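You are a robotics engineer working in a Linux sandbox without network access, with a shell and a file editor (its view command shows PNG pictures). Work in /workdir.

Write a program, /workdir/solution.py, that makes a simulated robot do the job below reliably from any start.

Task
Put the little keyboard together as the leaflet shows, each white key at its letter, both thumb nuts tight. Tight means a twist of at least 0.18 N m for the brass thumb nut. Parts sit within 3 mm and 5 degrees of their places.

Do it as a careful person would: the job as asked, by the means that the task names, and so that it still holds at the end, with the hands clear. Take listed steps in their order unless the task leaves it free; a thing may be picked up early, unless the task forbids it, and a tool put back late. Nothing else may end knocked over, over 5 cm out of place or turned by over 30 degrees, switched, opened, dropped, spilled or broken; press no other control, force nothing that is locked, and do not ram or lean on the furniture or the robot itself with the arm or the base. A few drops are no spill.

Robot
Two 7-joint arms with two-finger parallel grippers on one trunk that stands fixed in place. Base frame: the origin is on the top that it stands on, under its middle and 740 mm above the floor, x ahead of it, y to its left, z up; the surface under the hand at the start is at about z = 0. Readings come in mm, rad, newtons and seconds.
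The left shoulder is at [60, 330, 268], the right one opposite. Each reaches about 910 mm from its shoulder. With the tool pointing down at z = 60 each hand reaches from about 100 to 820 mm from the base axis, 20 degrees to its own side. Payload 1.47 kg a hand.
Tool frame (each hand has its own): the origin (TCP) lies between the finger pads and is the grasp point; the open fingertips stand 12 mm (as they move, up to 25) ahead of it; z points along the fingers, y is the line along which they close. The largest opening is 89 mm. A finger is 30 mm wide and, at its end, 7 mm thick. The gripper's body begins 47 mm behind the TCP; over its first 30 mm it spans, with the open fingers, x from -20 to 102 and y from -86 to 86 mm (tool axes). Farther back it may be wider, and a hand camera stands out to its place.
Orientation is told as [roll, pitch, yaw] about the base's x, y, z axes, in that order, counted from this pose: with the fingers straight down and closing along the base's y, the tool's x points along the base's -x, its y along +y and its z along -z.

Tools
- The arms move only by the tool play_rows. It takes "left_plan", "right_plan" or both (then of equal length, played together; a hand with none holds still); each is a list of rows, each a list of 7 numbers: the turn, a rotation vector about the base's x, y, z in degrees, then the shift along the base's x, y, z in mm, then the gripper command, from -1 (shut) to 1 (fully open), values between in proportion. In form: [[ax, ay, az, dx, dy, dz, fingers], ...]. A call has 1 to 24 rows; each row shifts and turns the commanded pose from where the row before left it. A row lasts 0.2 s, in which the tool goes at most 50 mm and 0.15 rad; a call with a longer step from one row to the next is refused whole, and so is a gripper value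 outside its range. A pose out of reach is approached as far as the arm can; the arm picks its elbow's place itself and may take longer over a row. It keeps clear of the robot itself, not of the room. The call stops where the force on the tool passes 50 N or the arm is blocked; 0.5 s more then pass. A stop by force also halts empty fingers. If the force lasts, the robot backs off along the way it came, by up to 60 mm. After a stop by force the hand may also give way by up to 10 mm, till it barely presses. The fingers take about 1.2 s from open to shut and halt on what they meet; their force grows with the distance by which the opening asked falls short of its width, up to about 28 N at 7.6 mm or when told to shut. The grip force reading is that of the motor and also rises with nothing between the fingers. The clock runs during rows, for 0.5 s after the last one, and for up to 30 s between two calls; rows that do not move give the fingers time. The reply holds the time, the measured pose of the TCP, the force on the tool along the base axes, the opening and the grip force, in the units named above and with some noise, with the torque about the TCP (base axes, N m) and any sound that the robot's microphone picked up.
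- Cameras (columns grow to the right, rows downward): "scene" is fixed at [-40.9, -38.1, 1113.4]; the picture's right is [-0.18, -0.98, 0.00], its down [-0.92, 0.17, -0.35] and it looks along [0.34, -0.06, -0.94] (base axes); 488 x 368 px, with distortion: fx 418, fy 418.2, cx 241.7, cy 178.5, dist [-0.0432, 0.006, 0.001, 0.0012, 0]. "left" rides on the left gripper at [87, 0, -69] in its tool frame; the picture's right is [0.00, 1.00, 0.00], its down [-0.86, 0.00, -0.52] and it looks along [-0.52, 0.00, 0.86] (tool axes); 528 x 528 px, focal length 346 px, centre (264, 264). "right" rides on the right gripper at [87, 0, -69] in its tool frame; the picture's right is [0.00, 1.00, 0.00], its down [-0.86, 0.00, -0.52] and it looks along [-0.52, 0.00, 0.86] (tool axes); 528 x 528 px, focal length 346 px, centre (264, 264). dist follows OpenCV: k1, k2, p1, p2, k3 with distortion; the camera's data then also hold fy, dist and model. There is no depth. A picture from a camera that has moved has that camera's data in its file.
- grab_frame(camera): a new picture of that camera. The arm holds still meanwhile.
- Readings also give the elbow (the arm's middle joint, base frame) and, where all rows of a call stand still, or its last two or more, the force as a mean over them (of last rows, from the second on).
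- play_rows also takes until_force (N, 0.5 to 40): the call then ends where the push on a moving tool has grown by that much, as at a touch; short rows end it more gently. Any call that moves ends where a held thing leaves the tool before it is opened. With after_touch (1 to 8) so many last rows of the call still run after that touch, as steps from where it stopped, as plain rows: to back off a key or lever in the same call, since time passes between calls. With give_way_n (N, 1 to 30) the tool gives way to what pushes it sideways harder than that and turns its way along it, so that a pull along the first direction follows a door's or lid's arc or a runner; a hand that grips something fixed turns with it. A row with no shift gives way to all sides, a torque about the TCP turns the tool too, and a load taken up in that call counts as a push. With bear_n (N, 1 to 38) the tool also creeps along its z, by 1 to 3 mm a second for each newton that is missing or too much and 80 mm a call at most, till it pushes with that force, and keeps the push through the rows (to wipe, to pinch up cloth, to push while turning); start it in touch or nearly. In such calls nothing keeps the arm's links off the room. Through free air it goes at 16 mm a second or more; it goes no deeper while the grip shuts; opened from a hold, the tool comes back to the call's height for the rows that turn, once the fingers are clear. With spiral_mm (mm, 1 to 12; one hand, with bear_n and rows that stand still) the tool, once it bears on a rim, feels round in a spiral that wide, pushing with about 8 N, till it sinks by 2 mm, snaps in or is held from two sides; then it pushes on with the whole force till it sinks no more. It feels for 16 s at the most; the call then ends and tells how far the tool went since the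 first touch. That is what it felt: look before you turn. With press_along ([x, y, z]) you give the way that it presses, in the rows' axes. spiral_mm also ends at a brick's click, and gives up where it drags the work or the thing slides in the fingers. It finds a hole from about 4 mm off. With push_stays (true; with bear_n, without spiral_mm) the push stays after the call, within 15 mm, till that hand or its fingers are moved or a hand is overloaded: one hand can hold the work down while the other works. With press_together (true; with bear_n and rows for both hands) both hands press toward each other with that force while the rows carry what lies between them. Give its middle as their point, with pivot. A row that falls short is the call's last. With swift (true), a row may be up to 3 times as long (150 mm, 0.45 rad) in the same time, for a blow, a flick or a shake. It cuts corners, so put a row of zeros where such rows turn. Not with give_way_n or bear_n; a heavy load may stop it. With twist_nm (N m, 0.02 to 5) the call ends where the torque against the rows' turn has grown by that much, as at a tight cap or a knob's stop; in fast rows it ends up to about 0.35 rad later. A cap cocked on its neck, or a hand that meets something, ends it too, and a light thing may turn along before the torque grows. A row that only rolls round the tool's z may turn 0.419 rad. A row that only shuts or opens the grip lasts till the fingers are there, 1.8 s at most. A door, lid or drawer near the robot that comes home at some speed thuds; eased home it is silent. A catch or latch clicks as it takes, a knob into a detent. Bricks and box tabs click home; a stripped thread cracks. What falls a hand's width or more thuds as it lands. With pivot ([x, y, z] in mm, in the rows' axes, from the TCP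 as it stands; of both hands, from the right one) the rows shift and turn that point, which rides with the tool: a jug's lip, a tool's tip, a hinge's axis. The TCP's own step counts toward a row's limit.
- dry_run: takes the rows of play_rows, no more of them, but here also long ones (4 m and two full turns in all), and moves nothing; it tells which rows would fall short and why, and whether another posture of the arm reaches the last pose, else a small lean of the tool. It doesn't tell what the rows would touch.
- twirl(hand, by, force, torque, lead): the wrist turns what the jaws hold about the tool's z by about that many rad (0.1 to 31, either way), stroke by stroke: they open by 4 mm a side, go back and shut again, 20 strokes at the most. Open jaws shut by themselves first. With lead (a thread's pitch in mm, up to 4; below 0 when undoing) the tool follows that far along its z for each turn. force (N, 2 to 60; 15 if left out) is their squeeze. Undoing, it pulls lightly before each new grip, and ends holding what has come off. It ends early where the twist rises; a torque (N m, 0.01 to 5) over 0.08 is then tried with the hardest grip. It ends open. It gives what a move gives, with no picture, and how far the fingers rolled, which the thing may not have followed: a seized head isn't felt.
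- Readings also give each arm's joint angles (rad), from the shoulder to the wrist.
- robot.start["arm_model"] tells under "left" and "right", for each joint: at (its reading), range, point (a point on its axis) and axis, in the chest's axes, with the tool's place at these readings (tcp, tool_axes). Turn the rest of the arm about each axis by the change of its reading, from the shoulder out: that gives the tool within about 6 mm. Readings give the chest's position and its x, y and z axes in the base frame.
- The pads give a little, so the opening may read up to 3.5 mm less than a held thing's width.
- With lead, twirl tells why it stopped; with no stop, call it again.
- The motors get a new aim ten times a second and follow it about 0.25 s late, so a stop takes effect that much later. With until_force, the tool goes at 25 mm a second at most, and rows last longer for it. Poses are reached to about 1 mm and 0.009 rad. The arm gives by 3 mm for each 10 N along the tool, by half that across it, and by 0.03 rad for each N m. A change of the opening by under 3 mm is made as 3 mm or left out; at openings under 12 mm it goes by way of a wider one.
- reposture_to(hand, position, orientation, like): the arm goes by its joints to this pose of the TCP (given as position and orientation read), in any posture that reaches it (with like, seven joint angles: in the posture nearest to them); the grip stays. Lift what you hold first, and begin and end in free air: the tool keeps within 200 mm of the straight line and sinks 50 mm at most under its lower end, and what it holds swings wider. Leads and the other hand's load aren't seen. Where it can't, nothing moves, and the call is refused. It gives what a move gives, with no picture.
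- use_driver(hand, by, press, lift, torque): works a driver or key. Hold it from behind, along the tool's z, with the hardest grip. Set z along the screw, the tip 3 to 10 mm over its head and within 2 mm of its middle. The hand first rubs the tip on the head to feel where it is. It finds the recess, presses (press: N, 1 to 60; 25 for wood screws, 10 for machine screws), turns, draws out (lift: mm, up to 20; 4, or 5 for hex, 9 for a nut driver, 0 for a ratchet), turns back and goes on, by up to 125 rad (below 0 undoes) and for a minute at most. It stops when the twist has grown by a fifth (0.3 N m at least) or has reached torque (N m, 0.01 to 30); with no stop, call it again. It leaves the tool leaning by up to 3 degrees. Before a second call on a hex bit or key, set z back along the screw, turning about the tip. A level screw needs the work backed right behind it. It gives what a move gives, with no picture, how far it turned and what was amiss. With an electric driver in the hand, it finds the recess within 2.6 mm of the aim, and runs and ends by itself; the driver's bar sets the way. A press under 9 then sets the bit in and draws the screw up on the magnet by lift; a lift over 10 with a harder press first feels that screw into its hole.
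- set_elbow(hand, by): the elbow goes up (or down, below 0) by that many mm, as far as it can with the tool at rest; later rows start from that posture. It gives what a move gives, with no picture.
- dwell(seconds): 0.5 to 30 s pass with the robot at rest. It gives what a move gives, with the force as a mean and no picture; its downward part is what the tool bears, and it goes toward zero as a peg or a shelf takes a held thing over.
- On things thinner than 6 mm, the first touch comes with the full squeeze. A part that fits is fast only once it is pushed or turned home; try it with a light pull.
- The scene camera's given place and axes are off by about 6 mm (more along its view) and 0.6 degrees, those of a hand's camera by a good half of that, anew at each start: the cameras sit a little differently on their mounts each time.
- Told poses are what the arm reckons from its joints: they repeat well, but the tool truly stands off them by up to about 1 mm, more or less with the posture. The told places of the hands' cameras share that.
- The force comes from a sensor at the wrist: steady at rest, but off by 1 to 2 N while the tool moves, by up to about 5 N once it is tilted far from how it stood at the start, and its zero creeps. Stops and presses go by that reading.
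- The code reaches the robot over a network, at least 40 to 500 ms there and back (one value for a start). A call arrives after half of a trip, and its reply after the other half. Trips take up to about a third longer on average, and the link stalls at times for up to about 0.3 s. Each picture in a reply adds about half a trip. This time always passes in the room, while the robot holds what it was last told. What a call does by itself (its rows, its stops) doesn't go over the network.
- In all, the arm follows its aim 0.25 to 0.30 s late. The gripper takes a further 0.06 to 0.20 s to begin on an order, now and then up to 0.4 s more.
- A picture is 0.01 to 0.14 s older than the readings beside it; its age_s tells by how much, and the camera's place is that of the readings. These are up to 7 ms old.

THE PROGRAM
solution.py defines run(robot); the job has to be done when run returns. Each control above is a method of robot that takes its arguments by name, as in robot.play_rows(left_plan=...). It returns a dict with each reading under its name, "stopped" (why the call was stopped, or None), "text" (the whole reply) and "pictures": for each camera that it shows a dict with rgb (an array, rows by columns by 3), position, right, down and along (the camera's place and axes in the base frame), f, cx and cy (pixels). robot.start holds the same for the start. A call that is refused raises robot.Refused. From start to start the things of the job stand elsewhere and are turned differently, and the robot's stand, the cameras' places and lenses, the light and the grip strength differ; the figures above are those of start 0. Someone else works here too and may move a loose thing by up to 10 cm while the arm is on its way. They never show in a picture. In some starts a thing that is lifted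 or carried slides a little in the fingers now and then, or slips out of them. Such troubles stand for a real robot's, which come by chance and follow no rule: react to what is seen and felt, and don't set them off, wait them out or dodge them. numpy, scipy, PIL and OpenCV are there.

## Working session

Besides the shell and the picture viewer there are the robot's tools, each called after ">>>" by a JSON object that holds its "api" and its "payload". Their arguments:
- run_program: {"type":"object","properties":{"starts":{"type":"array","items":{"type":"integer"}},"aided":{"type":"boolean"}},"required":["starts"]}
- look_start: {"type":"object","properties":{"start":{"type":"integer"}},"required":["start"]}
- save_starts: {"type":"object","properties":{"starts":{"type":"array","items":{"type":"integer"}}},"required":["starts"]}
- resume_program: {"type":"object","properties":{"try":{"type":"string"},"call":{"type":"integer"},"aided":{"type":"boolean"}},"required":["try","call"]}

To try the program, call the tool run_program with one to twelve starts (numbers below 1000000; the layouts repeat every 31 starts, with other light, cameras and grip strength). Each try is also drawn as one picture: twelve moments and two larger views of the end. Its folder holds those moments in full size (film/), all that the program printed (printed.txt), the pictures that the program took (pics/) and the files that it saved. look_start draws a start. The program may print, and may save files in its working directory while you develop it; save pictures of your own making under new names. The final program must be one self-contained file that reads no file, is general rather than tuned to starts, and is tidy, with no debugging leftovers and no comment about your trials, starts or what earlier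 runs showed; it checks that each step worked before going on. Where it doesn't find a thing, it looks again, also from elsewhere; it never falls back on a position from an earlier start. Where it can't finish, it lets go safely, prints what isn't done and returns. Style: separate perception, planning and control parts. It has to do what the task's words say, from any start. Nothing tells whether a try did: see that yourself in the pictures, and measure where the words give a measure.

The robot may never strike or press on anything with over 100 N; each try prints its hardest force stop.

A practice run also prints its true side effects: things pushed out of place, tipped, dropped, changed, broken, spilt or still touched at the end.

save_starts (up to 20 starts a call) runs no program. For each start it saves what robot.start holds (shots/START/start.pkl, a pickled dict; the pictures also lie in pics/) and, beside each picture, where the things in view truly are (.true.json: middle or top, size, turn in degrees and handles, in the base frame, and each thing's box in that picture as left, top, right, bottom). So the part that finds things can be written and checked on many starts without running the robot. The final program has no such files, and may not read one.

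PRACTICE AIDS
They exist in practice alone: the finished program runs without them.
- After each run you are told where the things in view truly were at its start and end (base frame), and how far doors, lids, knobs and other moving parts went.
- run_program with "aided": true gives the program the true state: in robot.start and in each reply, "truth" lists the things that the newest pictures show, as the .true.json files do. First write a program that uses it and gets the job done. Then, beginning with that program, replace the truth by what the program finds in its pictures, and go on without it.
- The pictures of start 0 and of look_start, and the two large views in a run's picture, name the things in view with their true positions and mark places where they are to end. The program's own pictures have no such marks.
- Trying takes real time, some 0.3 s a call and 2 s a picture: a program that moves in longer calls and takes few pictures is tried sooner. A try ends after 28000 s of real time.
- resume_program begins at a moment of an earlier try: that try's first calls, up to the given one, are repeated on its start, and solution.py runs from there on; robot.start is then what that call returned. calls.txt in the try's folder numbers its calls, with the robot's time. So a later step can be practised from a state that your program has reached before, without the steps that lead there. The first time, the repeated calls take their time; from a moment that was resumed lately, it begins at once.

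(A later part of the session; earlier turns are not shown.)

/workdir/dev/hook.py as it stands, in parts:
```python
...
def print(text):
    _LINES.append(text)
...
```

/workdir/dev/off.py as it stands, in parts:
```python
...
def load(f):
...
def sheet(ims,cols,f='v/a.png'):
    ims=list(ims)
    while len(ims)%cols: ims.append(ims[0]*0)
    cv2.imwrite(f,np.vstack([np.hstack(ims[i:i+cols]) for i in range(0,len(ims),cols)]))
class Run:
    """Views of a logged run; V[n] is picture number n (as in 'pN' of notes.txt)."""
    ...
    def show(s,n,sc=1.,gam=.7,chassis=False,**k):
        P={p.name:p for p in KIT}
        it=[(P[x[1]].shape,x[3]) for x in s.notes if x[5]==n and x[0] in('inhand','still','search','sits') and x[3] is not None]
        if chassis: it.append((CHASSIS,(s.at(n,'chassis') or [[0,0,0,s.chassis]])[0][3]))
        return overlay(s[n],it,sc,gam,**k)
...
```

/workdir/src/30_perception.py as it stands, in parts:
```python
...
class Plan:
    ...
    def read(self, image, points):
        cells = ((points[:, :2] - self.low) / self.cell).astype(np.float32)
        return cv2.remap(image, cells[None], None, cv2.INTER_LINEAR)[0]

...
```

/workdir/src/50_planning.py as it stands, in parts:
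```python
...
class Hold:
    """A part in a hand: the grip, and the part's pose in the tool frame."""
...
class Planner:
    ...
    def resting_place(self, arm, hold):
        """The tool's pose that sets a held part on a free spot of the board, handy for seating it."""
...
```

>>> {"api": "run_program", "payload": {"starts": [159,160,167,169,176,178,155,164,165,185]}}

```text
start 159: the program ran to its end; ended at 614 s after 437 calls; force stops 0; side effects: none; picture: runs/012_start159/film.png
truly, at the start (base frame, mm): keyboard chassis middle [445.0, 150.0, 40.0], turned -90.0 degrees; low c white key middle [501.0, 489.0, 20.0], turned -88.0 degrees; d white key middle [326.0, 442.0, 20.0], turned -91.0 degrees; e white key middle [501.0, 377.0, 20.0], turned -89.0 degrees; f white key middle [328.0, 583.0, 20.0], turned -83.0 degrees; g white key middle [321.0, 377.0, 20.0], turned -88.0 degrees; a white key middle [501.0, 433.0, 20.0], turned -92.0 degrees; b white key middle [294.0, 527.0, 20.0], turned -97.0 degrees; high c white key middle [494.0, 604.0, 20.0], turned -132.0 degrees; black key middle [493.0, -65.0, 26.0], turned -88.0 degrees; black key middle [493.0, -110.0, 26.0], turned -91.0 degrees; black key middle [623.0, -152.0, 10.0], turned -6.0 degrees; black key middle [502.0, -193.0, 26.0], turned 130.0 degrees; black key middle [570.0, -277.0, 26.0], turned 94.0 degrees; pitch wheel middle [343.0, -284.0, 36.0], turned 123.0 degrees; modulation wheel middle [216.0, -165.0, 15.0], turned 12.0 degrees
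truly, at the end (base frame, mm): keyboard chassis middle [445.0, 150.0, 40.0], turned -90.0 degrees; low c white key middle [447.0, 199.0, 38.0], turned -90.0 degrees; d white key middle [447.0, 174.0, 38.0], turned -90.0 degrees; e white key middle [447.0, 151.0, 38.0], turned -90.0 degrees; f white key middle [448.0, 128.0, 38.0], turned -90.0 degrees; g white key middle [447.0, 105.0, 38.0], turned -90.0 degrees; a white key middle [447.0, 81.0, 38.0], turned -90.0 degrees; b white key middle [447.0, 57.0, 38.0], turned -90.0 degrees; high c white key middle [447.0, 33.0, 38.0], turned -90.0 degrees; black key middle [472.0, 160.0, 44.0], turned -90.0 degrees; black key middle [472.0, 120.0, 44.0], turned -90.0 degrees; black key middle [471.0, 65.0, 44.0], turned -90.0 degrees; black key middle [472.0, 188.0, 44.0], turned -90.0 degrees; black key middle [472.0, 92.0, 44.0], turned -90.0 degrees; pitch wheel middle [343.0, -284.0, 36.0], turned 123.0 degrees; modulation wheel middle [216.0, -166.0, 15.0], turned 12.0 degrees
pitch wheel: reposture_to was refused: it found no way there; nothing moved
Stopped: the pitch wheel could not be put in its place
Not in place: pitch wheel, modulation wheel, hinge cover, thumb nut 1, thumb nut 2
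calls 437 pics 134 real 1324 cpu 91

start 160: the program ran to its end; ended at 1764 s after 725 calls; force stops 1, the hardest at 60 N; side effects: stamp tipped; stamp was pushed out of place; picture: runs/012_start160/film.png
truly, at the start (base frame, mm): keyboard chassis middle [445.0, -250.0, 40.0], turned -90.0 degrees; low c white key middle [500.0, 89.0, 20.0], turned -88.0 degrees; d white key middle [320.0, 33.0, 20.0], turned -92.0 degrees; e white key middle [500.0, -23.0, 20.0], turned -89.0 degrees; f white key middle [320.0, 145.0, 20.0], turned -91.0 degrees; g white key middle [320.0, -23.0, 20.0], turned -88.0 degrees; a white key middle [519.0, 33.0, 20.0], turned -91.0 degrees; b white key middle [320.0, 89.0, 20.0], turned -89.0 degrees; high c white key middle [451.0, 195.0, 20.0], turned 86.0 degrees; black key middle [493.0, -465.0, 26.0], turned -88.0 degrees; black key middle [493.0, -510.0, 26.0], turned -91.0 degrees; black key middle [613.0, -559.0, 12.0], turned 0.0 degrees; black key middle [493.0, -600.0, 26.0], turned -92.0 degrees; black key middle [533.0, -686.0, 26.0], turned -122.0 degrees; pitch wheel middle [197.0, -426.0, 25.0], turned 149.0 degrees; modulation wheel middle [371.0, -511.0, 36.0], turned -79.0 degrees
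truly, at the end (base frame, mm): keyboard chassis middle [445.0, -250.0, 40.0], turned -90.0 degrees; e white key middle [446.0, -248.0, 38.0], turned -90.0 degrees; f white key middle [447.0, -272.0, 38.0], turned -90.0 degrees; g white key middle [447.0, -295.0, 38.0], turned -90.0 degrees; a white key middle [447.0, -319.0, 38.0], turned -90.0 degrees; b white key middle [447.0, -343.0, 38.0], turned -90.0 degrees; high c white key middle [447.0, -367.0, 38.0], turned -90.0 degrees; black key middle [471.0, -211.0, 44.0], turned -90.0 degrees; black key middle [471.0, -239.0, 44.0], turned -90.0 degrees; black key middle [471.0, -307.0, 44.0], turned -90.0 degrees; black key middle [471.0, -280.0, 44.0], turned -90.0 degrees; black key middle [471.0, -334.0, 44.0], turned -90.0 degrees; pitch wheel middle [405.0, -118.0, 53.0], turned -90.0 degrees; hinge cover middle [515.0, -283.0, 48.0], turned 90.0 degrees; brass thumb nut middle [515.0, -391.0, 64.0], turned 64.0 degrees; white jack lead middle [347.0, 394.0, 3.0]
black key 1: the arm stopped: stopped (left hand): the force on the tool passed its limit at 60 N (the reading
The keyboard is put together.
calls 725 pics 244 real 3778 cpu 130

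start 167: the program ran to its end; ended at 781 s after 490 calls; force stops 0; side effects: none; picture: runs/012_start167/film.png
truly, at the start (base frame, mm): keyboard chassis middle [395.0, -100.0, 40.0], turned -90.0 degrees; low c white key middle [451.0, 239.0, 20.0], turned -88.0 degrees; d white key middle [271.0, 183.0, 20.0], turned -92.0 degrees; e white key middle [451.0, 127.0, 20.0], turned -89.0 degrees; f white key middle [288.0, 310.0, 20.0], turned -93.0 degrees; g white key middle [271.0, 127.0, 20.0], turned -88.0 degrees; a white key middle [451.0, 183.0, 20.0], turned -92.0 degrees; b white key middle [271.0, 239.0, 20.0], turned -89.0 degrees; high c white key middle [457.0, 325.0, 20.0], turned 123.0 degrees; black key middle [443.0, -315.0, 26.0], turned -88.0 degrees; black key middle [443.0, -360.0, 26.0], turned -91.0 degrees; black key middle [443.0, -405.0, 26.0], turned -89.0 degrees; black key middle [443.0, -450.0, 26.0], turned -92.0 degrees; black key middle [416.0, -554.0, 26.0], turned 157.0 degrees; pitch wheel middle [308.0, -453.0, 36.0], turned 54.0 degrees; hinge cover middle [195.0, -57.0, 20.0], turned 49.0 degrees
truly, at the end (base frame, mm): keyboard chassis middle [395.0, -100.0, 40.0], turned -90.0 degrees; low c white key middle [397.0, -51.0, 38.0], turned -90.0 degrees; d white key middle [398.0, -75.0, 38.0], turned -90.0 degrees; e white key middle [398.0, -98.0, 38.0], turned -90.0 degrees; f white key middle [397.0, -122.0, 38.0], turned -90.0 degrees; g white key middle [398.0, -146.0, 38.0], turned -90.0 degrees; a white key middle [397.0, -170.0, 38.0], turned -90.0 degrees; b white key middle [398.0, -193.0, 38.0], turned -90.0 degrees; high c white key middle [397.0, -216.0, 38.0], turned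 -90.0 degrees; black key middle [422.0, -130.0, 44.0], turned -90.0 degrees; black key middle [422.0, -185.0, 44.0], turned -90.0 degrees; black key middle [422.0, -89.0, 44.0], turned -90.0 degrees; black key middle [422.0, -61.0, 44.0], turned -90.0 degrees; black key middle [422.0, -158.0, 44.0], turned -90.0 degrees; pitch wheel middle [356.0, 32.0, 53.0], turned 90.0 degrees; modulation wheel middle [355.0, -5.0, 53.0], turned 90.0 degrees
thumb nut 1: reposture_to was refused: it found no way there; nothing moved
Stopped: the thumb nut 1 could not be put in its place
Not in place: thumb nut 1, thumb nut 2
calls 490 pics 149 real 1629 cpu 97

start 169: the program ran to its end; ended at 1153 s after 573 calls; force stops 0; side effects: none; picture: runs/012_start169/film.png
truly, at the start (base frame, mm): keyboard chassis middle [445.0, -150.0, 40.0], turned -90.0 degrees; low c white key middle [501.0, 189.0, 20.0], turned -88.0 degrees; d white key middle [321.0, 133.0, 20.0], turned -92.0 degrees; e white key middle [501.0, 77.0, 20.0], turned -89.0 degrees; f white key middle [279.0, 286.0, 20.0], turned -61.0 degrees; g white key middle [321.0, 77.0, 20.0], turned -88.0 degrees; a white key middle [501.0, 133.0, 20.0], turned -92.0 degrees; b white key middle [321.0, 189.0, 20.0], turned -89.0 degrees; high c white key middle [501.0, 308.0, 19.0], turned 23.0 degrees; black key middle [493.0, -365.0, 26.0], turned -88.0 degrees; black key middle [493.0, -410.0, 26.0], turned -91.0 degrees; black key middle [493.0, -455.0, 26.0], turned -89.0 degrees; black key middle [493.0, -500.0, 26.0], turned -92.0 degrees; black key middle [489.0, -588.0, 26.0], turned 143.0 degrees; pitch wheel middle [193.0, -435.0, 15.0], turned 167.0 degrees; modulation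 wheel middle [409.0, -590.0, 36.0], turned 59.0 degrees
truly, at the end (base frame, mm): keyboard chassis middle [445.0, -150.0, 40.0], turned -90.0 degrees; low c white key middle [448.0, -102.0, 38.0], turned -90.0 degrees; d white key middle [448.0, -125.0, 38.0], turned -90.0 degrees; e white key middle [447.0, -149.0, 38.0], turned -90.0 degrees; f white key middle [447.0, -172.0, 38.0], turned -90.0 degrees; g white key middle [448.0, -195.0, 38.0], turned -90.0 degrees; a white key middle [447.0, -220.0, 38.0], turned -90.0 degrees; b white key middle [447.0, -242.0, 38.0], turned -90.0 degrees; high c white key middle [447.0, -267.0, 38.0], turned -90.0 degrees; black key middle [471.0, -235.0, 44.0], turned -90.0 degrees; black key middle [472.0, -140.0, 44.0], turned -90.0 degrees; black key middle [471.0, -208.0, 44.0], turned -90.0 degrees; black key middle [472.0, -181.0, 44.0], turned -90.0 degrees; black key middle [472.0, -112.0, 44.0], turned -90.0 degrees; pitch wheel middle [405.0, -18.0, 53.0], turned -90.0 degrees; modulation wheel middle [405.0, -56.0, 53.0], turned 90.0 degrees
hinge cover: it does not go into its seat
The keyboard is put together.
calls 573 pics 166 real 3008 cpu 94

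start 176: the program ran to its end; ended at 674 s after 389 calls; force stops 0; side effects: none; picture: runs/012_start176/film.png
truly, at the start (base frame, mm): keyboard chassis middle [445.0, 150.0, 40.0], turned -90.0 degrees; low c white key middle [501.0, 489.0, 20.0], turned -88.0 degrees; d white key middle [321.0, 433.0, 20.0], turned -92.0 degrees; e white key middle [501.0, 377.0, 20.0], turned -89.0 degrees; f white key middle [321.0, 545.0, 20.0], turned -91.0 degrees; g white key middle [321.0, 377.0, 20.0], turned -88.0 degrees; a white key middle [501.0, 433.0, 20.0], turned -92.0 degrees; b white key middle [321.0, 489.0, 20.0], turned -89.0 degrees; high c white key middle [433.0, 617.0, 14.0], turned -90.0 degrees; black key middle [493.0, -65.0, 26.0], turned -88.0 degrees; black key middle [494.0, -144.0, 26.0], turned 79.0 degrees; black key middle [586.0, -154.0, 26.0], turned -21.0 degrees; black key middle [482.0, -183.0, 26.0], turned 89.0 degrees; black key middle [471.0, -312.0, 24.0], turned -168.0 degrees; pitch wheel middle [363.0, -249.0, 36.0], turned -2.0 degrees; modulation wheel middle [315.0, -142.0, 36.0], turned -35.0 degrees
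truly, at the end (base frame, mm): keyboard chassis middle [445.0, 150.0, 40.0], turned -90.0 degrees; low c white key middle [447.0, 199.0, 38.0], turned -90.0 degrees; d white key middle [447.0, 175.0, 38.0], turned -90.0 degrees; e white key middle [447.0, 151.0, 38.0], turned -90.0 degrees; f white key middle [448.0, 128.0, 38.0], turned -90.0 degrees; g white key middle [447.0, 105.0, 38.0], turned -90.0 degrees; a white key middle [448.0, 81.0, 38.0], turned -90.0 degrees; b white key middle [448.0, 56.0, 38.0], turned -90.0 degrees; high c white key middle [447.0, 33.0, 38.0], turned -90.0 degrees; black key middle [471.0, 161.0, 44.0], turned -90.0 degrees; black key middle [471.0, 92.0, 44.0], turned -90.0 degrees; black key middle [471.0, 119.0, 44.0], turned -90.0 degrees; black key middle [471.0, 66.0, 44.0], turned -90.0 degrees; black key middle [471.0, 189.0, 44.0], turned -90.0 degrees; pitch wheel middle [363.0, -249.0, 36.0], turned -2.0 degrees; modulation wheel middle [315.0, -142.0, 36.0], turned -35.0 degrees
pitch wheel: reposture_to was refused: it found no way there; nothing moved
Stopped: the pitch wheel could not be put in its place
Not in place: pitch wheel, modulation wheel, hinge cover, thumb nut 1, thumb nut 2
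calls 389 pics 111 real 1450 cpu 75

start 178: the program ran to its end; ended at 706 s after 464 calls; force stops 0; side effects: none; picture: runs/012_start178/film.png
truly, at the start (base frame, mm): keyboard chassis middle [445.0, -150.0, 40.0], turned -90.0 degrees; low c white key middle [427.0, 211.0, 20.0], turned -82.0 degrees; d white key middle [321.0, 133.0, 20.0], turned -92.0 degrees; e white key middle [501.0, 77.0, 20.0], turned -89.0 degrees; f white key middle [297.0, 267.0, 20.0], turned -92.0 degrees; g white key middle [321.0, 77.0, 20.0], turned -88.0 degrees; a white key middle [534.0, 143.0, 20.0], turned -83.0 degrees; b white key middle [243.0, 199.0, 20.0], turned 86.0 degrees; high c white key middle [473.0, 324.0, 14.0], turned -45.0 degrees; black key middle [493.0, -365.0, 26.0], turned -88.0 degrees; black key middle [488.0, -397.0, 26.0], turned 85.0 degrees; black key middle [478.0, -476.0, 26.0], turned 58.0 degrees; black key middle [593.0, -531.0, 26.0], turned -152.0 degrees; black key middle [465.0, -550.0, 26.0], turned -65.0 degrees; pitch wheel middle [233.0, -437.0, 36.0], turned 20.0 degrees; hinge cover middle [246.0, -65.0, 20.0], turned -124.0 degrees
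truly, at the end (base frame, mm): keyboard chassis middle [445.0, -150.0, 40.0], turned -90.0 degrees; low c white key middle [447.0, -102.0, 38.0], turned -90.0 degrees; d white key middle [447.0, -125.0, 38.0], turned -90.0 degrees; e white key middle [448.0, -149.0, 38.0], turned -90.0 degrees; f white key middle [448.0, -172.0, 38.0], turned -90.0 degrees; g white key middle [447.0, -195.0, 38.0], turned -90.0 degrees; a white key middle [447.0, -220.0, 38.0], turned -90.0 degrees; b white key middle [447.0, -243.0, 38.0], turned -90.0 degrees; high c white key middle [447.0, -266.0, 38.0], turned -90.0 degrees; black key middle [471.0, -208.0, 44.0], turned -90.0 degrees; black key middle [470.0, -139.0, 44.0], turned -90.0 degrees; black key middle [471.0, -112.0, 44.0], turned -90.0 degrees; black key middle [471.0, -180.0, 44.0], turned -90.0 degrees; black key middle [465.0, -550.0, 26.0], turned -65.0 degrees; pitch wheel middle [185.0, -425.0, 15.0], turned 67.0 degrees; modulation wheel middle [344.0, -577.0, 36.0], turned 0.0 degrees
black key 5: no hand can take it where it lies
black key 5: it is no longer where it was
black key 5: it is nowhere to be seen
Stopped: the black key 5 could not be put in its place
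Not in place: black key 5, pitch wheel, modulation wheel, hinge cover, thumb nut 1, thumb nut 2
calls 464 pics 146 real 1779 cpu 126

start 155: the program ran to its end; ended at 1112 s after 538 calls; force stops 0; side effects: none; picture: runs/012_start155/film.png
truly, at the start (base frame, mm): keyboard chassis middle [445.0, -150.0, 40.0], turned -90.0 degrees; low c white key middle [501.0, 189.0, 20.0], turned -88.0 degrees; d white key middle [321.0, 133.0, 20.0], turned -92.0 degrees; e white key middle [501.0, 77.0, 20.0], turned -89.0 degrees; f white key middle [321.0, 245.0, 20.0], turned -91.0 degrees; g white key middle [321.0, 77.0, 20.0], turned -88.0 degrees; a white key middle [501.0, 133.0, 20.0], turned -92.0 degrees; b white key middle [321.0, 189.0, 20.0], turned -89.0 degrees; high c white key middle [512.0, 307.0, 19.0], turned -6.0 degrees; black key middle [493.0, -365.0, 26.0], turned -88.0 degrees; black key middle [493.0, -410.0, 26.0], turned -91.0 degrees; black key middle [560.0, -455.0, 26.0], turned -101.0 degrees; black key middle [493.0, -500.0, 26.0], turned -92.0 degrees; black key middle [544.0, -582.0, 26.0], turned -124.0 degrees; pitch wheel middle [198.0, -455.0, 25.0], turned 117.0 degrees; modulation wheel middle [299.0, -493.0, 36.0], turned 105.0 degrees
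truly, at the end (base frame, mm): keyboard chassis middle [445.0, -150.0, 40.0], turned -90.0 degrees; low c white key middle [448.0, -102.0, 38.0], turned -91.0 degrees; d white key middle [447.0, -125.0, 38.0], turned -91.0 degrees; e white key middle [448.0, -149.0, 38.0], turned -90.0 degrees; f white key middle [447.0, -172.0, 38.0], turned -90.0 degrees; g white key middle [448.0, -196.0, 38.0], turned -90.0 degrees; a white key middle [447.0, -220.0, 38.0], turned -90.0 degrees; b white key middle [447.0, -243.0, 38.0], turned -90.0 degrees; high c white key middle [448.0, -267.0, 38.0], turned -90.0 degrees; black key middle [471.0, -235.0, 44.0], turned -90.0 degrees; black key middle [471.0, -181.0, 44.0], turned -90.0 degrees; black key middle [471.0, -140.0, 44.0], turned -91.0 degrees; black key middle [471.0, -207.0, 44.0], turned -91.0 degrees; black key middle [471.0, -112.0, 44.0], turned -90.0 degrees; pitch wheel middle [405.0, -20.0, 53.0], turned 90.0 degrees; modulation wheel middle [405.0, -56.0, 53.0], turned 90.0 degrees
The keyboard is put together.
calls 538 pics 161 real 2941 cpu 92

start 164: the program ran to its end; ended at 1078 s after 529 calls; force stops 0; side effects: none; picture: runs/012_start164/film.png
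truly, at the start (base frame, mm): keyboard chassis middle [480.0, -35.0, 40.0], turned 83.0 degrees; low c white key middle [500.0, 289.0, 20.0], turned -88.0 degrees; d white key middle [320.0, 233.0, 20.0], turned -92.0 degrees; e white key middle [500.0, 177.0, 20.0], turned -89.0 degrees; f white key middle [320.0, 345.0, 20.0], turned -91.0 degrees; g white key middle [320.0, 177.0, 20.0], turned -88.0 degrees; a white key middle [500.0, 233.0, 20.0], turned -92.0 degrees; b white key middle [320.0, 289.0, 20.0], turned -89.0 degrees; high c white key middle [506.0, 369.0, 20.0], turned -117.0 degrees; black key middle [517.0, -250.0, 26.0], turned -104.0 degrees; black key middle [493.0, -310.0, 26.0], turned -91.0 degrees; black key middle [504.0, -344.0, 26.0], turned 89.0 degrees; black key middle [516.0, -400.0, 26.0], turned 80.0 degrees; black key middle [497.0, -486.0, 26.0], turned -73.0 degrees; pitch wheel middle [240.0, -409.0, 36.0], turned -149.0 degrees; modulation wheel middle [342.0, -456.0, 36.0], turned 8.0 degrees
truly, at the end (base frame, mm): keyboard chassis middle [480.0, -35.0, 40.0], turned 83.0 degrees; low c white key middle [472.0, -83.0, 38.0], turned 83.0 degrees; d white key middle [475.0, -60.0, 38.0], turned 82.0 degrees; e white key middle [477.0, -36.0, 38.0], turned 82.0 degrees; f white key middle [480.0, -13.0, 38.0], turned 83.0 degrees; g white key middle [483.0, 10.0, 38.0], turned 83.0 degrees; a white key middle [486.0, 33.0, 38.0], turned 83.0 degrees; b white key middle [489.0, 57.0, 38.0], turned 83.0 degrees; high c white key middle [492.0, 81.0, 38.0], turned 82.0 degrees; black key middle [452.0, -43.0, 44.0], turned 82.0 degrees; black key middle [464.0, 51.0, 44.0], turned 82.0 degrees; black key middle [461.0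, 26.0, 44.0], turned 83.0 degrees; black key middle [449.0, -71.0, 44.0], turned 83.0 degrees; black key middle [457.0, -2.0, 44.0], turned 82.0 degrees; pitch wheel middle [503.0, -169.0, 53.0], turned -97.0 degrees; modulation wheel middle [508.0, -134.0, 53.0], turned 83.0 degrees
thumb nut 2: reposture_to was refused: it found no way there; nothing moved
Stopped: the thumb nut 2 could not be put in its place
Not in place: thumb nut 2
calls 529 pics 153 real 2535 cpu 87

start 165: the program ran to its end; ended at 571 s after 400 calls; force stops 0; side effects: none; picture: runs/012_start165/film.png
truly, at the start (base frame, mm): keyboard chassis middle [445.0, 200.0, 40.0], turned -90.0 degrees; low c white key middle [500.0, 539.0, 20.0], turned -88.0 degrees; d white key middle [320.0, 483.0, 20.0], turned -92.0 degrees; e white key middle [500.0, 427.0, 20.0], turned -89.0 degrees; f white key middle [278.0, 645.0, 20.0], turned 140.0 degrees; g white key middle [320.0, 427.0, 20.0], turned -88.0 degrees; a white key middle [500.0, 483.0, 20.0], turned -92.0 degrees; b white key middle [320.0, 539.0, 20.0], turned -89.0 degrees; high c white key middle [470.0, 633.0, 20.0], turned -77.0 degrees; black key middle [493.0, -15.0, 26.0], turned -88.0 degrees; black key middle [493.0, -60.0, 26.0], turned -91.0 degrees; black key middle [538.0, -99.0, 26.0], turned -93.0 degrees; black key middle [502.0, -152.0, 26.0], turned 105.0 degrees; black key middle [511.0, -225.0, 26.0], turned 95.0 degrees; pitch wheel middle [418.0, -207.0, 36.0], turned 165.0 degrees; modulation wheel middle [353.0, -135.0, 36.0], turned -14.0 degrees
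truly, at the end (base frame, mm): keyboard chassis middle [445.0, 200.0, 40.0], turned -90.0 degrees; low c white key middle [448.0, 249.0, 38.0], turned -90.0 degrees; d white key middle [447.0, 225.0, 38.0], turned -90.0 degrees; e white key middle [448.0, 202.0, 38.0], turned -90.0 degrees; f white key middle [447.0, 178.0, 38.0], turned -90.0 degrees; g white key middle [447.0, 155.0, 38.0], turned -90.0 degrees; a white key middle [447.0, 131.0, 38.0], turned -90.0 degrees; b white key middle [448.0, 107.0, 38.0], turned -90.0 degrees; high c white key middle [448.0, 84.0, 38.0], turned -90.0 degrees; black key middle [470.0, 142.0, 44.0], turned -90.0 degrees; black key middle [471.0, 116.0, 44.0], turned -90.0 degrees; black key middle [472.0, 169.0, 44.0], turned -90.0 degrees; black key middle [472.0, 210.0, 44.0], turned -90.0 degrees; black key middle [471.0, 239.0, 44.0], turned -90.0 degrees; pitch wheel middle [418.0, -207.0, 36.0], turned 165.0 degrees; modulation wheel middle [353.0, -135.0, 36.0], turned -14.0 degrees
pitch wheel: reposture_to was refused: it found no way there; nothing moved
Stopped: the pitch wheel could not be put in its place
Not in place: pitch wheel, modulation wheel, hinge cover, thumb nut 1, thumb nut 2
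calls 400 pics 114 real 1263 cpu 82

start 185: the program ran to its end; ended at 1148 s after 529 calls; force stops 0; side effects: none; picture: runs/012_start185/film.png
truly, at the start (base frame, mm): keyboard chassis middle [445.0, -250.0, 40.0], turned -90.0 degrees; low c white key middle [501.0, 89.0, 20.0], turned -88.0 degrees; d white key middle [321.0, 33.0, 20.0], turned -92.0 degrees; e white key middle [500.0, -23.0, 20.0], turned -89.0 degrees; f white key middle [298.0, 182.0, 20.0], turned 82.0 degrees; g white key middle [320.0, -23.0, 20.0], turned -88.0 degrees; a white key middle [501.0, 33.0, 20.0], turned -92.0 degrees; b white key middle [300.0, 122.0, 20.0], turned -89.0 degrees; high c white key middle [501.0, 145.0, 20.0], turned -91.0 degrees; black key middle [493.0, -465.0, 26.0], turned -88.0 degrees; black key middle [493.0, -510.0, 26.0], turned -91.0 degrees; black key middle [493.0, -555.0, 26.0], turned -89.0 degrees; black key middle [493.0, -600.0, 26.0], turned -92.0 degrees; black key middle [571.0, -663.0, 26.0], turned -116.0 degrees; pitch wheel middle [233.0, -458.0, 36.0], turned -14.0 degrees; modulation wheel middle [393.0, -659.0, 36.0], turned 79.0 degrees
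truly, at the end (base frame, mm): keyboard chassis middle [445.0, -250.0, 40.0], turned -90.0 degrees; low c white key middle [447.0, -202.0, 38.0], turned -91.0 degrees; d white key middle [447.0, -226.0, 38.0], turned -90.0 degrees; e white key middle [447.0, -248.0, 38.0], turned -90.0 degrees; f white key middle [447.0, -272.0, 38.0], turned -90.0 degrees; g white key middle [447.0, -295.0, 38.0], turned -90.0 degrees; a white key middle [446.0, -319.0, 38.0], turned -90.0 degrees; b white key middle [446.0, -343.0, 38.0], turned -90.0 degrees; high c white key middle [446.0, -366.0, 38.0], turned -90.0 degrees; black key middle [470.0, -239.0, 44.0], turned -90.0 degrees; black key middle [471.0, -280.0, 44.0], turned -90.0 degrees; black key middle [470.0, -334.0, 44.0], turned -90.0 degrees; black key middle [470.0, -211.0, 44.0], turned -90.0 degrees; black key middle [471.0, -308.0, 44.0], turned -90.0 degrees; pitch wheel middle [405.0, -119.0, 53.0], turned -90.0 degrees; modulation wheel middle [405.0, -154.0, 53.0], turned 90.0 degrees
The keyboard is put together.
calls 529 pics 158 real 3131 cpu 96
```

```bash
cd /workdir
cat > dev/t12.py <<'E'
exec(open('dev/off.py').read())
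for s in (159,176,165,167,164):
    st,log,notes=pickle.load(open(glob.glob(f'runs/*{s}')[0]+'/log.pkl','rb'))
    for i,(c,a,r) in enumerate(log):
        if isinstance(r,str):
            h=a['hand']; o='left' if h=='right' else 'right'
            print(s,i,h,np.round(last[h+'_position']),np.round(last[h+'_joint angles'],2),'->',np.round(a['position']),np.round(a['like'],2),'other',np.round(last[o+'_position']),last[h+'_opening']); break
        if 'left_position' in r: last=r
E
python3 dev/t12.py; grep -n -B8 -A6 "stopped (left hand): the force" runs/012_start160/notes.txt | cut -c1-140 | head -20
```

```text
159 427 left [479.  68. 126.] [0.53 0.18 0.01 2.14 0.08 0.78 0.47] -> [ 277. -283.  165.] [ 1.23  0.69  0.    1.25 -0.    1.21  0.09] other [ 314. -388.  280.] 88.3
176 379 left [206. 544. 280.] [-0.95 -0.78 -0.02  2.54 -0.01  1.38  0.01] -> [ 307. -271.  165.] [1.18 0.69 0.   1.25 0.   1.21 0.09] other [ 314. -388.  280.] 88.8
165 390 left [179. 561. 280.] [-1.06 -0.77 -0.02  2.53 -0.02  1.38  0.02] -> [ 366. -238.  165.] [1.08 0.67 0.   1.28 0.   1.19 0.09] other [ 318. -357.  280.] 88.9
167 480 left [304. 420. 280.] [-0.34 -0.77 -0.    2.53 -0.    1.38  0.01] -> [ 160. -190.  165.] [1.38 0.26 0.   1.9  0.   0.98 0.11] other [ 232. -525.  280.] 88.4
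164 519 left [292. 448. 279.] [-0.46 -0.78 -0.01  2.53 -0.    1.38  0.  ] -> [ 146. -193.  165.] [ 1.41  0.26  0.    1.9  -0.    0.98  0.11] other [ 254. -504.  280.] 88.9
103-  #211 p65 inhand white key C' 0.81 [447.4, -365.1, 110.1] yaw -89.7 tilt 0.3 d [0.3, -0.0, -1.5] [-3, 2, -1]
104-  #211 p65 chassis  0.83 [445.8, -249.3, 11.5] yaw -90.0 tilt 0.0
105-  #213 p66 inhand white key C' 0.91 [448.8, -365.0, 72.2] yaw -90.2 tilt 0.5 d [0.0, 0.0, 0.0] [3, -1, 0]
106-  #213 p66 chassis  0.83 [445.6, -249.3, 11.5] yaw -90.0 tilt 0.0
107-  #215 p66 down white key C' 11.00 [447.6, -365.8, 75.0] yaw 0.2 tilt 179.7 d [0.3, -0.3, 11.6] [1, 1, 4]
108-  #216 p67 inhand white key C' 0.93 [448.0, -365.3, 51.0] yaw -89.7 tilt 0.1 d [0.0, -0.0, 0.0] [2, 0, 0]
109-  #221 p68 chassis  0.84 [445.7, -249.3, 11.5] yaw -90.0 tilt 0.0
110-  #221 p68 sits white key C' 0.96 [448.1, -366.1, 39.4] yaw -89.9 tilt 0.1 d [0.4, 0.2, 0.6] [-1, -1, 1]
111:  #225 stopped: stopped (left hand): the force on the tool passed its limit at 60 N (t
112:black key 1: the arm stopped: stopped (left hand): the force on the tool passed its limit at 60 N (the readings are from after the stop)
113-  #229 p71 search black key 1 -0.00 [572.4, 500.3, 6.2] yaw -130.6 tilt 92.3
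114-  #233 p73 search black key 1 0.56 [323.4, 707.9, 15.6] yaw -179.0 tilt 173.3
115-  #237 p75 search black key 1 0.48 [322.4, 455.3, 4.3] yaw -145.5 tilt 90.4
116-  #252 p82 search black key 1 0.89 [494.0, -465.7, 27.0] yaw -88.1 tilt 0.5
117-  #256 p84 search black key 1 0.88 [493.8, -464.4, 26.8] yaw -88.0 tilt 0.6
118-  #260 p85 still black key 1 0.85 [493.5, -464.3, 25.9] yaw -87.9 tilt 0.0
```

View /workdir/runs/012_start160/film.png

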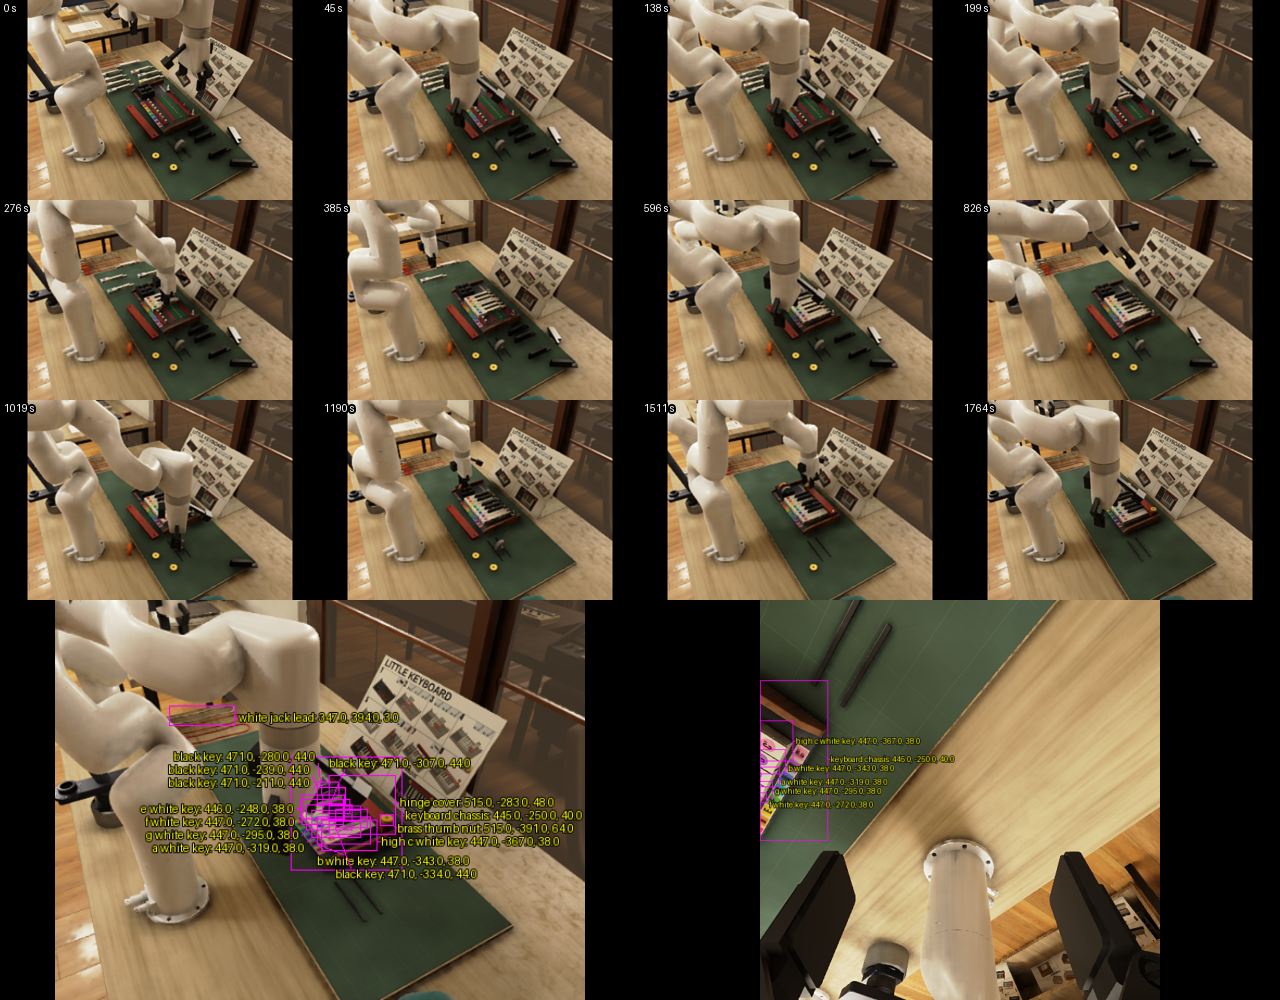

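```bash
cd /workdir && grep "search black" runs/012_start160/notes.txt | head -5 | cut -c1-100; echo; grep -E "search black" runs/012_start178/notes.txt | head -5| cut -c1-100;  grep -E "black key 5" runs/012_start178/notes.txt | head -22| cut -c1-100; cat > dev/t9.py <<'E'
exec(open('dev/off.py').read())
R=Run(160); print([(n,R[n].eye.round()[:2]) for n in range(1,8)])
print(R.log[224][1],R.log[224][2]['left_position'])
sheet([R.show(n,.9) for n in (2,3,70,71,72,73)],3)
E
python3 dev/t9.py
```

```text
  #28 p12 search black key 1 0.50 [566.5, 500.4, 6.1] yaw -178.0 tilt 93.2
  #28 p12 search black key 2 0.50 [566.5, 500.4, 6.1] yaw -178.0 tilt 93.2
  #28 p12 search black key 3 0.50 [566.5, 500.4, 6.1] yaw -178.0 tilt 93.2
  #28 p12 search black key 4 0.50 [566.5, 500.4, 6.1] yaw -178.0 tilt 93.2
  #28 p12 search black key 5 0.50 [566.5, 500.4, 6.1] yaw -178.0 tilt 93.2

  #34 p15 search black key 1 0.77 [477.9, -476.5, 24.5] yaw 58.1 tilt 0.6
  #34 p15 search black key 2 0.79 [487.6, -396.7, 25.1] yaw 84.5 tilt 1.7
  #34 p15 search black key 3 0.75 [592.6, -531.6, 25.6] yaw -151.6 tilt 2.7
  #34 p15 search black key 4 0.78 [493.1, -365.2, 25.1] yaw -88.0 tilt 0.8
  #34 p15 search black key 5 0.66 [466.1, -550.9, 23.2] yaw -66.1 tilt 3.3
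  #34 p15 search black key 5 0.66 [466.1, -550.9, 23.2] yaw -66.1 tilt 3.3
  #260 p79 search black key 5 0.74 [539.0, -300.3, 65.3] yaw -179.5 tilt 158.3
  #396 p115 search black key 5 0.66 [534.9, -141.7, 41.5] yaw -0.4 tilt 2.7
  #400 p117 search black key 5 0.64 [535.7, -149.7, 32.3] yaw 168.7 tilt 82.5
black key 5: no hand can take it where it lies
  #404 p119 search black key 5 0.68 [535.2, -158.1, 31.6] yaw 166.6 tilt 80.4
black key 5: no hand can take it where it lies
  #408 p121 search black key 5 0.64 [536.1, -247.4, 32.6] yaw 11.3 tilt 78.6
  #412 p123 search black key 5 0.64 [536.9, -156.6, 34.9] yaw 153.4 tilt 82.6
  #416 p125 search black key 5 0.63 [535.8, -163.4, 32.1] yaw 10.0 tilt 79.8
black key 5: no hand can take it where it lies
  #420 p127 search black key 5 0.66 [535.8, -244.4, 32.4] yaw 6.5 tilt 78.7
  #424 p129 search black key 5 0.61 [534.1, -250.6, 38.8] yaw -0.3 tilt 175.7
  #428 p130 still black key 5 0.44 [534.1, -250.6, 38.7] yaw -0.2 tilt 175.7
black key 5: it is no longer where it was
  #434 p132 search black key 5 0.68 [536.7, -204.0, 34.5] yaw -164.7 tilt 80.9
black key 5: no hand can take it where it lies
  #438 p134 search black key 5 0.65 [538.4, -150.9, 46.0] yaw 176.6 tilt 171.1
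  #442 p136 search black key 5 0.66 [535.7, -235.9, 32.3] yaw 8.6 tilt 76.1
  #446 p138 search black key 5 0.67 [537.3, -116.9, 35.6] yaw -12.0 tilt 77.8
  #450 p140 search black key 5 0.65 [535.4, -171.6, 32.0] yaw 166.9 tilt 78.5
  #454 p142 search black key 5 0.69 [535.6, -247.6, 31.9] yaw 6.0 tilt 79.8
[(1, array([367.,  79.])), (2, array([366., 239.])), (3, array([369., -83.])), (4, array([ 369., -243.])), (5, array([ 527., -237.])), (6, array([ 437., -337.])), (7, array([ 528., -236.]))]
{'hand': 'left', 'position': [544.268157807331, 556.0959584117621, 165.0], 'orientation': [0.0, 0.0, -2.817114304784912], 'like': [-0.43642487288407167, 0.2742704341808902, 0.0, 1.8805961639883413, 5.9052281311977595e-05, 0.9866974384939894, -0.11200375775380778]} [568.7, 499.5, 167.2]
```

View /workdir/v/a.png

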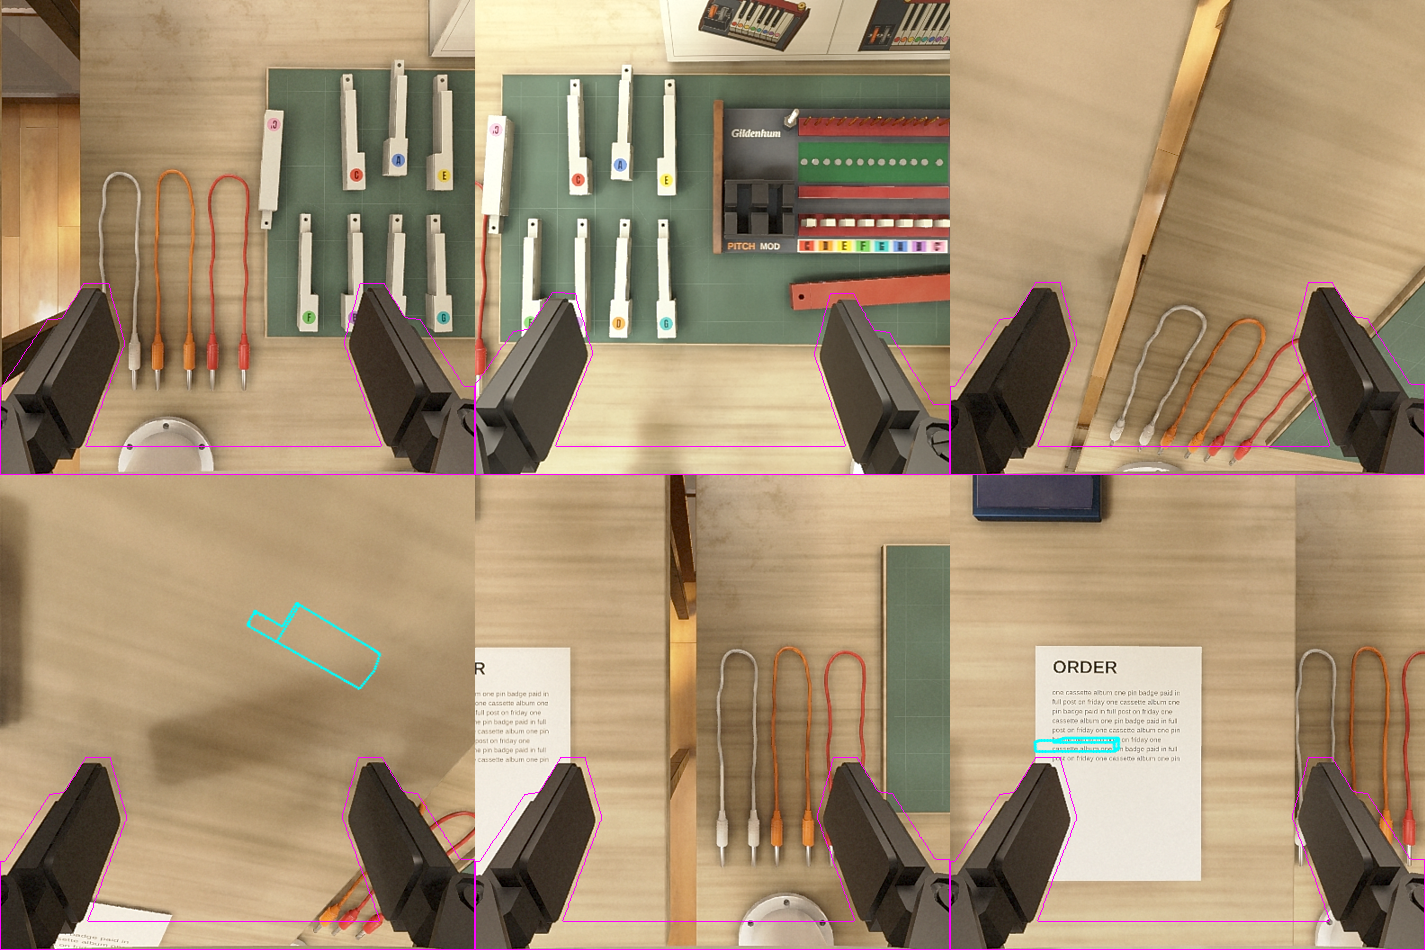

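```bash
cd /workdir
cat > dev/stat.py <<'E'
import sys,glob,pickle,numpy as np
for d in sorted(glob.glob('/workdir/runs/%s*'%sys.argv[1])):
    st,log,N=pickle.load(open(d+'/log.pkl','rb')); L=[l for l in open(d+'/notes.txt').read().split('\n')]
    mn={k:min([x[2] for x in N if x[0]==k] or [9]) for k in('inhand','chassis','sits','still')}
    print(d[-8:],'cal',[round(x[2],2) for x in N if x[0]=='calibrate'],' '.join('%s %.2f'%kv for kv in mn.items()),'grasps',sum(x[0]=='grasp' for x in N))
    for x in N:
        e=x[4]; s=None
        if x[0]=='inhand' and (np.abs(e[:3]).max()>2.5 or abs(e[4])>.03 or x[2]<.5): s='inhand %.2f %s %.0f'%(x[2],e[:3].round(1),e[4]*1e3)
        if x[0]=='down' and e[2]>x[2]+(8.5 if 'nut' in x[1] else 3): s='MISS %.1f'%e[2]
        if x[0]=='spiral': s='spiral'
        if x[0]=='sits' and x[2]<.6: s='sits %.2f %s'%(x[2],e[:3].round(1))
        if x[0]=='still' and x[2]<.55: s='still %.2f'%x[2]
        if s: print('    #%d p%d'%(x[6],x[5]),x[1][:200],s)
E
python3 dev/stat.py 012 | cut -c1-220; grep -E "nut" runs/012_start155/notes.txt | cut -c1-140 | tail -32 | grep -E "down|twirl|sits"; grep twirl runs/012_start155/notes.txt | cut -c1-170
```

```text
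start155 cal [0.26, 0.27] inhand 0.59 chassis 0.77 sits 0.76 still 0.72 grasps 19
    #100 p34 white key E MISS 17.4
    #108 p37 white key E MISS 17.5
    #376 p114 black key 5 MISS 4.6
    #380 p116 black key 5 inhand 0.76 [-0.5 -0.1  2.6] 27
    #460 p140 hinge cover MISS 6.2
start159 cal [0.42, 0.38] inhand 0.65 chassis 0.76 sits 0.83 still 0.72 grasps 15
    #398 p126 black key 5 inhand 0.65 [-0.3  0.4 -3.1] 11
    #413 p129 black key 5 MISS 16.4
start160 cal [0.41, 0.23] inhand 0.62 chassis 0.81 sits 0.76 still 0.79 grasps 20
    #579 p201 pitch wheel inhand 0.62 [-4.4  0.1 -0.4] -0
    #603 p208 modulation wheel inhand 0.64 [-3.6  0.1 -0.9] 0
    #630 p216 hinge cover MISS 27.1
    #663 p226 t: 1345.7
left_position: [305.2, 416.3, 279.4]
left_orientation: [0.0, 0.0, -2.808]
left_contact_force: [0.4, 0.1, 0.6]
left_mean force: [0.42, 0.12, 0.56]
left_torque: [-0.02, 0.05, 0.01]
left_openin spiral
start164 cal [0.43, 0.33] inhand 0.59 chassis 0.79 sits 0.78 still 0.81 grasps 19
    #48 p19 white key C inhand 0.81 [ 0.8  0.  -2. ] 32
    #100 p34 white key E MISS 17.4
    #108 p37 white key E MISS 17.8
    #373 p111 black key 4 MISS 16.8
    #425 p127 pitch wheel inhand 0.72 [ 1.8 -0.1  5. ] 0
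    #430 p129 pitch wheel inhand 0.67 [-2.5 -0.1 -2.4] -0
    #454 p136 modulation wheel inhand 0.70 [-4.7 -0.4 -0.4] -0
start165 cal [0.41, 0.35] inhand 0.79 chassis 0.77 sits 0.75 still 0.72 grasps 15
start167 cal [0.38, 0.39] inhand 0.64 chassis 0.74 sits 0.73 still 0.68 grasps 17
    #196 p62 white key B MISS 16.0
    #402 p127 pitch wheel inhand 0.64 [-3.5 -0.5 -0.1] -0
    #465 p144 hinge cover MISS 27.6
start169 cal [0.31, 0.32] inhand 0.65 chassis 0.77 sits 0.72 still 0.83 grasps 21
    #76 p27 white key D MISS 17.6
    #106 p37 white key E inhand 0.80 [ 0.9  0.1 -3.3] 20
    #428 p127 modulation wheel MISS 5.2
    #458 p136 hinge cover MISS 29.2
    #466 p139 hinge cover MISS 28.2
    #474 p142 hinge cover MISS 28.7
    #527 p155 t: 782.9
left_position: [313.7, 387.8, 279.8]
left_orientation: [0.0, 0.002, -2.916]
left_contact_force: [-0.3, 0.0, 0.2]
left_mean force: [-0.29, -0.06, 0.25]
left_torque: [0.02, -0.05, 0.01]
left_op spiral
start176 cal [0.32, 0.29] inhand 0.75 chassis 0.73 sits 0.82 still 0.84 grasps 15
start178 cal [0.39, 0.21] inhand 0.76 chassis 0.76 sits 0.85 still 0.44 grasps 16
    #290 p85 black key 1 inhand 0.79 [-0.4 -0.5  1.9] -45
    #428 p130 black key 5 still 0.44
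start185 cal [0.41, 0.3] inhand 0.62 chassis 0.69 sits 0.70 still 0.71 grasps 19
    #173 p55 white key A MISS 17.6
    #181 p58 white key A MISS 17.5
    #243 p77 white key C' MISS 18.8
    #390 p121 pitch wheel inhand 0.72 [-0.   0.1  0.2] 50
  #492 p150 down thumb nut 1 0.00 [515.4, -77.7, 93.8] yaw 29.8 tilt 179.9 d [-0.4, -0.1, 6.1] [1, -4, 1]
  #503 p152 sits thumb nut 1 0.78 [515.2, -77.9, 64.8] yaw -90.4 tilt 0.4 d [-0.7, -0.0, 0.4] [-6, -2, 0]
  #521 p157 down thumb nut 2 0.00 [514.3, -292.0, 93.3] yaw -0.4 tilt 179.7 d [-0.1, -0.4, 6.2] [2, -1, 0]
  #532 p159 sits thumb nut 2 0.81 [514.6, -292.2, 64.4] yaw -90.3 tilt 0.3 d [-0.0, 0.3, 0.1] [-5, -3, 0]
  #536 p161 sits thumb nut 1 0.84 [515.3, -78.3, 65.0] yaw -90.4 tilt 0.2 d [-0.3, -0.1, 0.6] [2, 2, 0]
  #536 p161 sits thumb nut 2 0.82 [514.5, -292.3, 64.6] yaw -90.4 tilt 0.1 d [-0.3, 0.4, 0.2] [1, -2, 0]
  #497 p151 twirl None 38.90 [515.6, -78.0, 91.4] yaw -161.2 tilt 179.3
  #498 p151 twirl None 38.90 [515.8, -77.6, 89.8] yaw -161.4 tilt 179.6
  #499 p151 twirl the twist at the wrist rose to the torque asked for 38.30 [515.8, -77.8, 89.4] yaw 3.2 tilt 179.9
  #526 p158 twirl None 38.30 [514.5, -292.3, 90.9] yaw -151.1 tilt 179.4
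  #527 p158 twirl None 38.30 [514.5, -292.1, 88.3] yaw -150.6 tilt 179.3
  #528 p158 twirl the twist at the wrist rose to the torque asked for 38.30 [514.8, -292.1, 87.2] yaw 43.0 tilt 179.6
```

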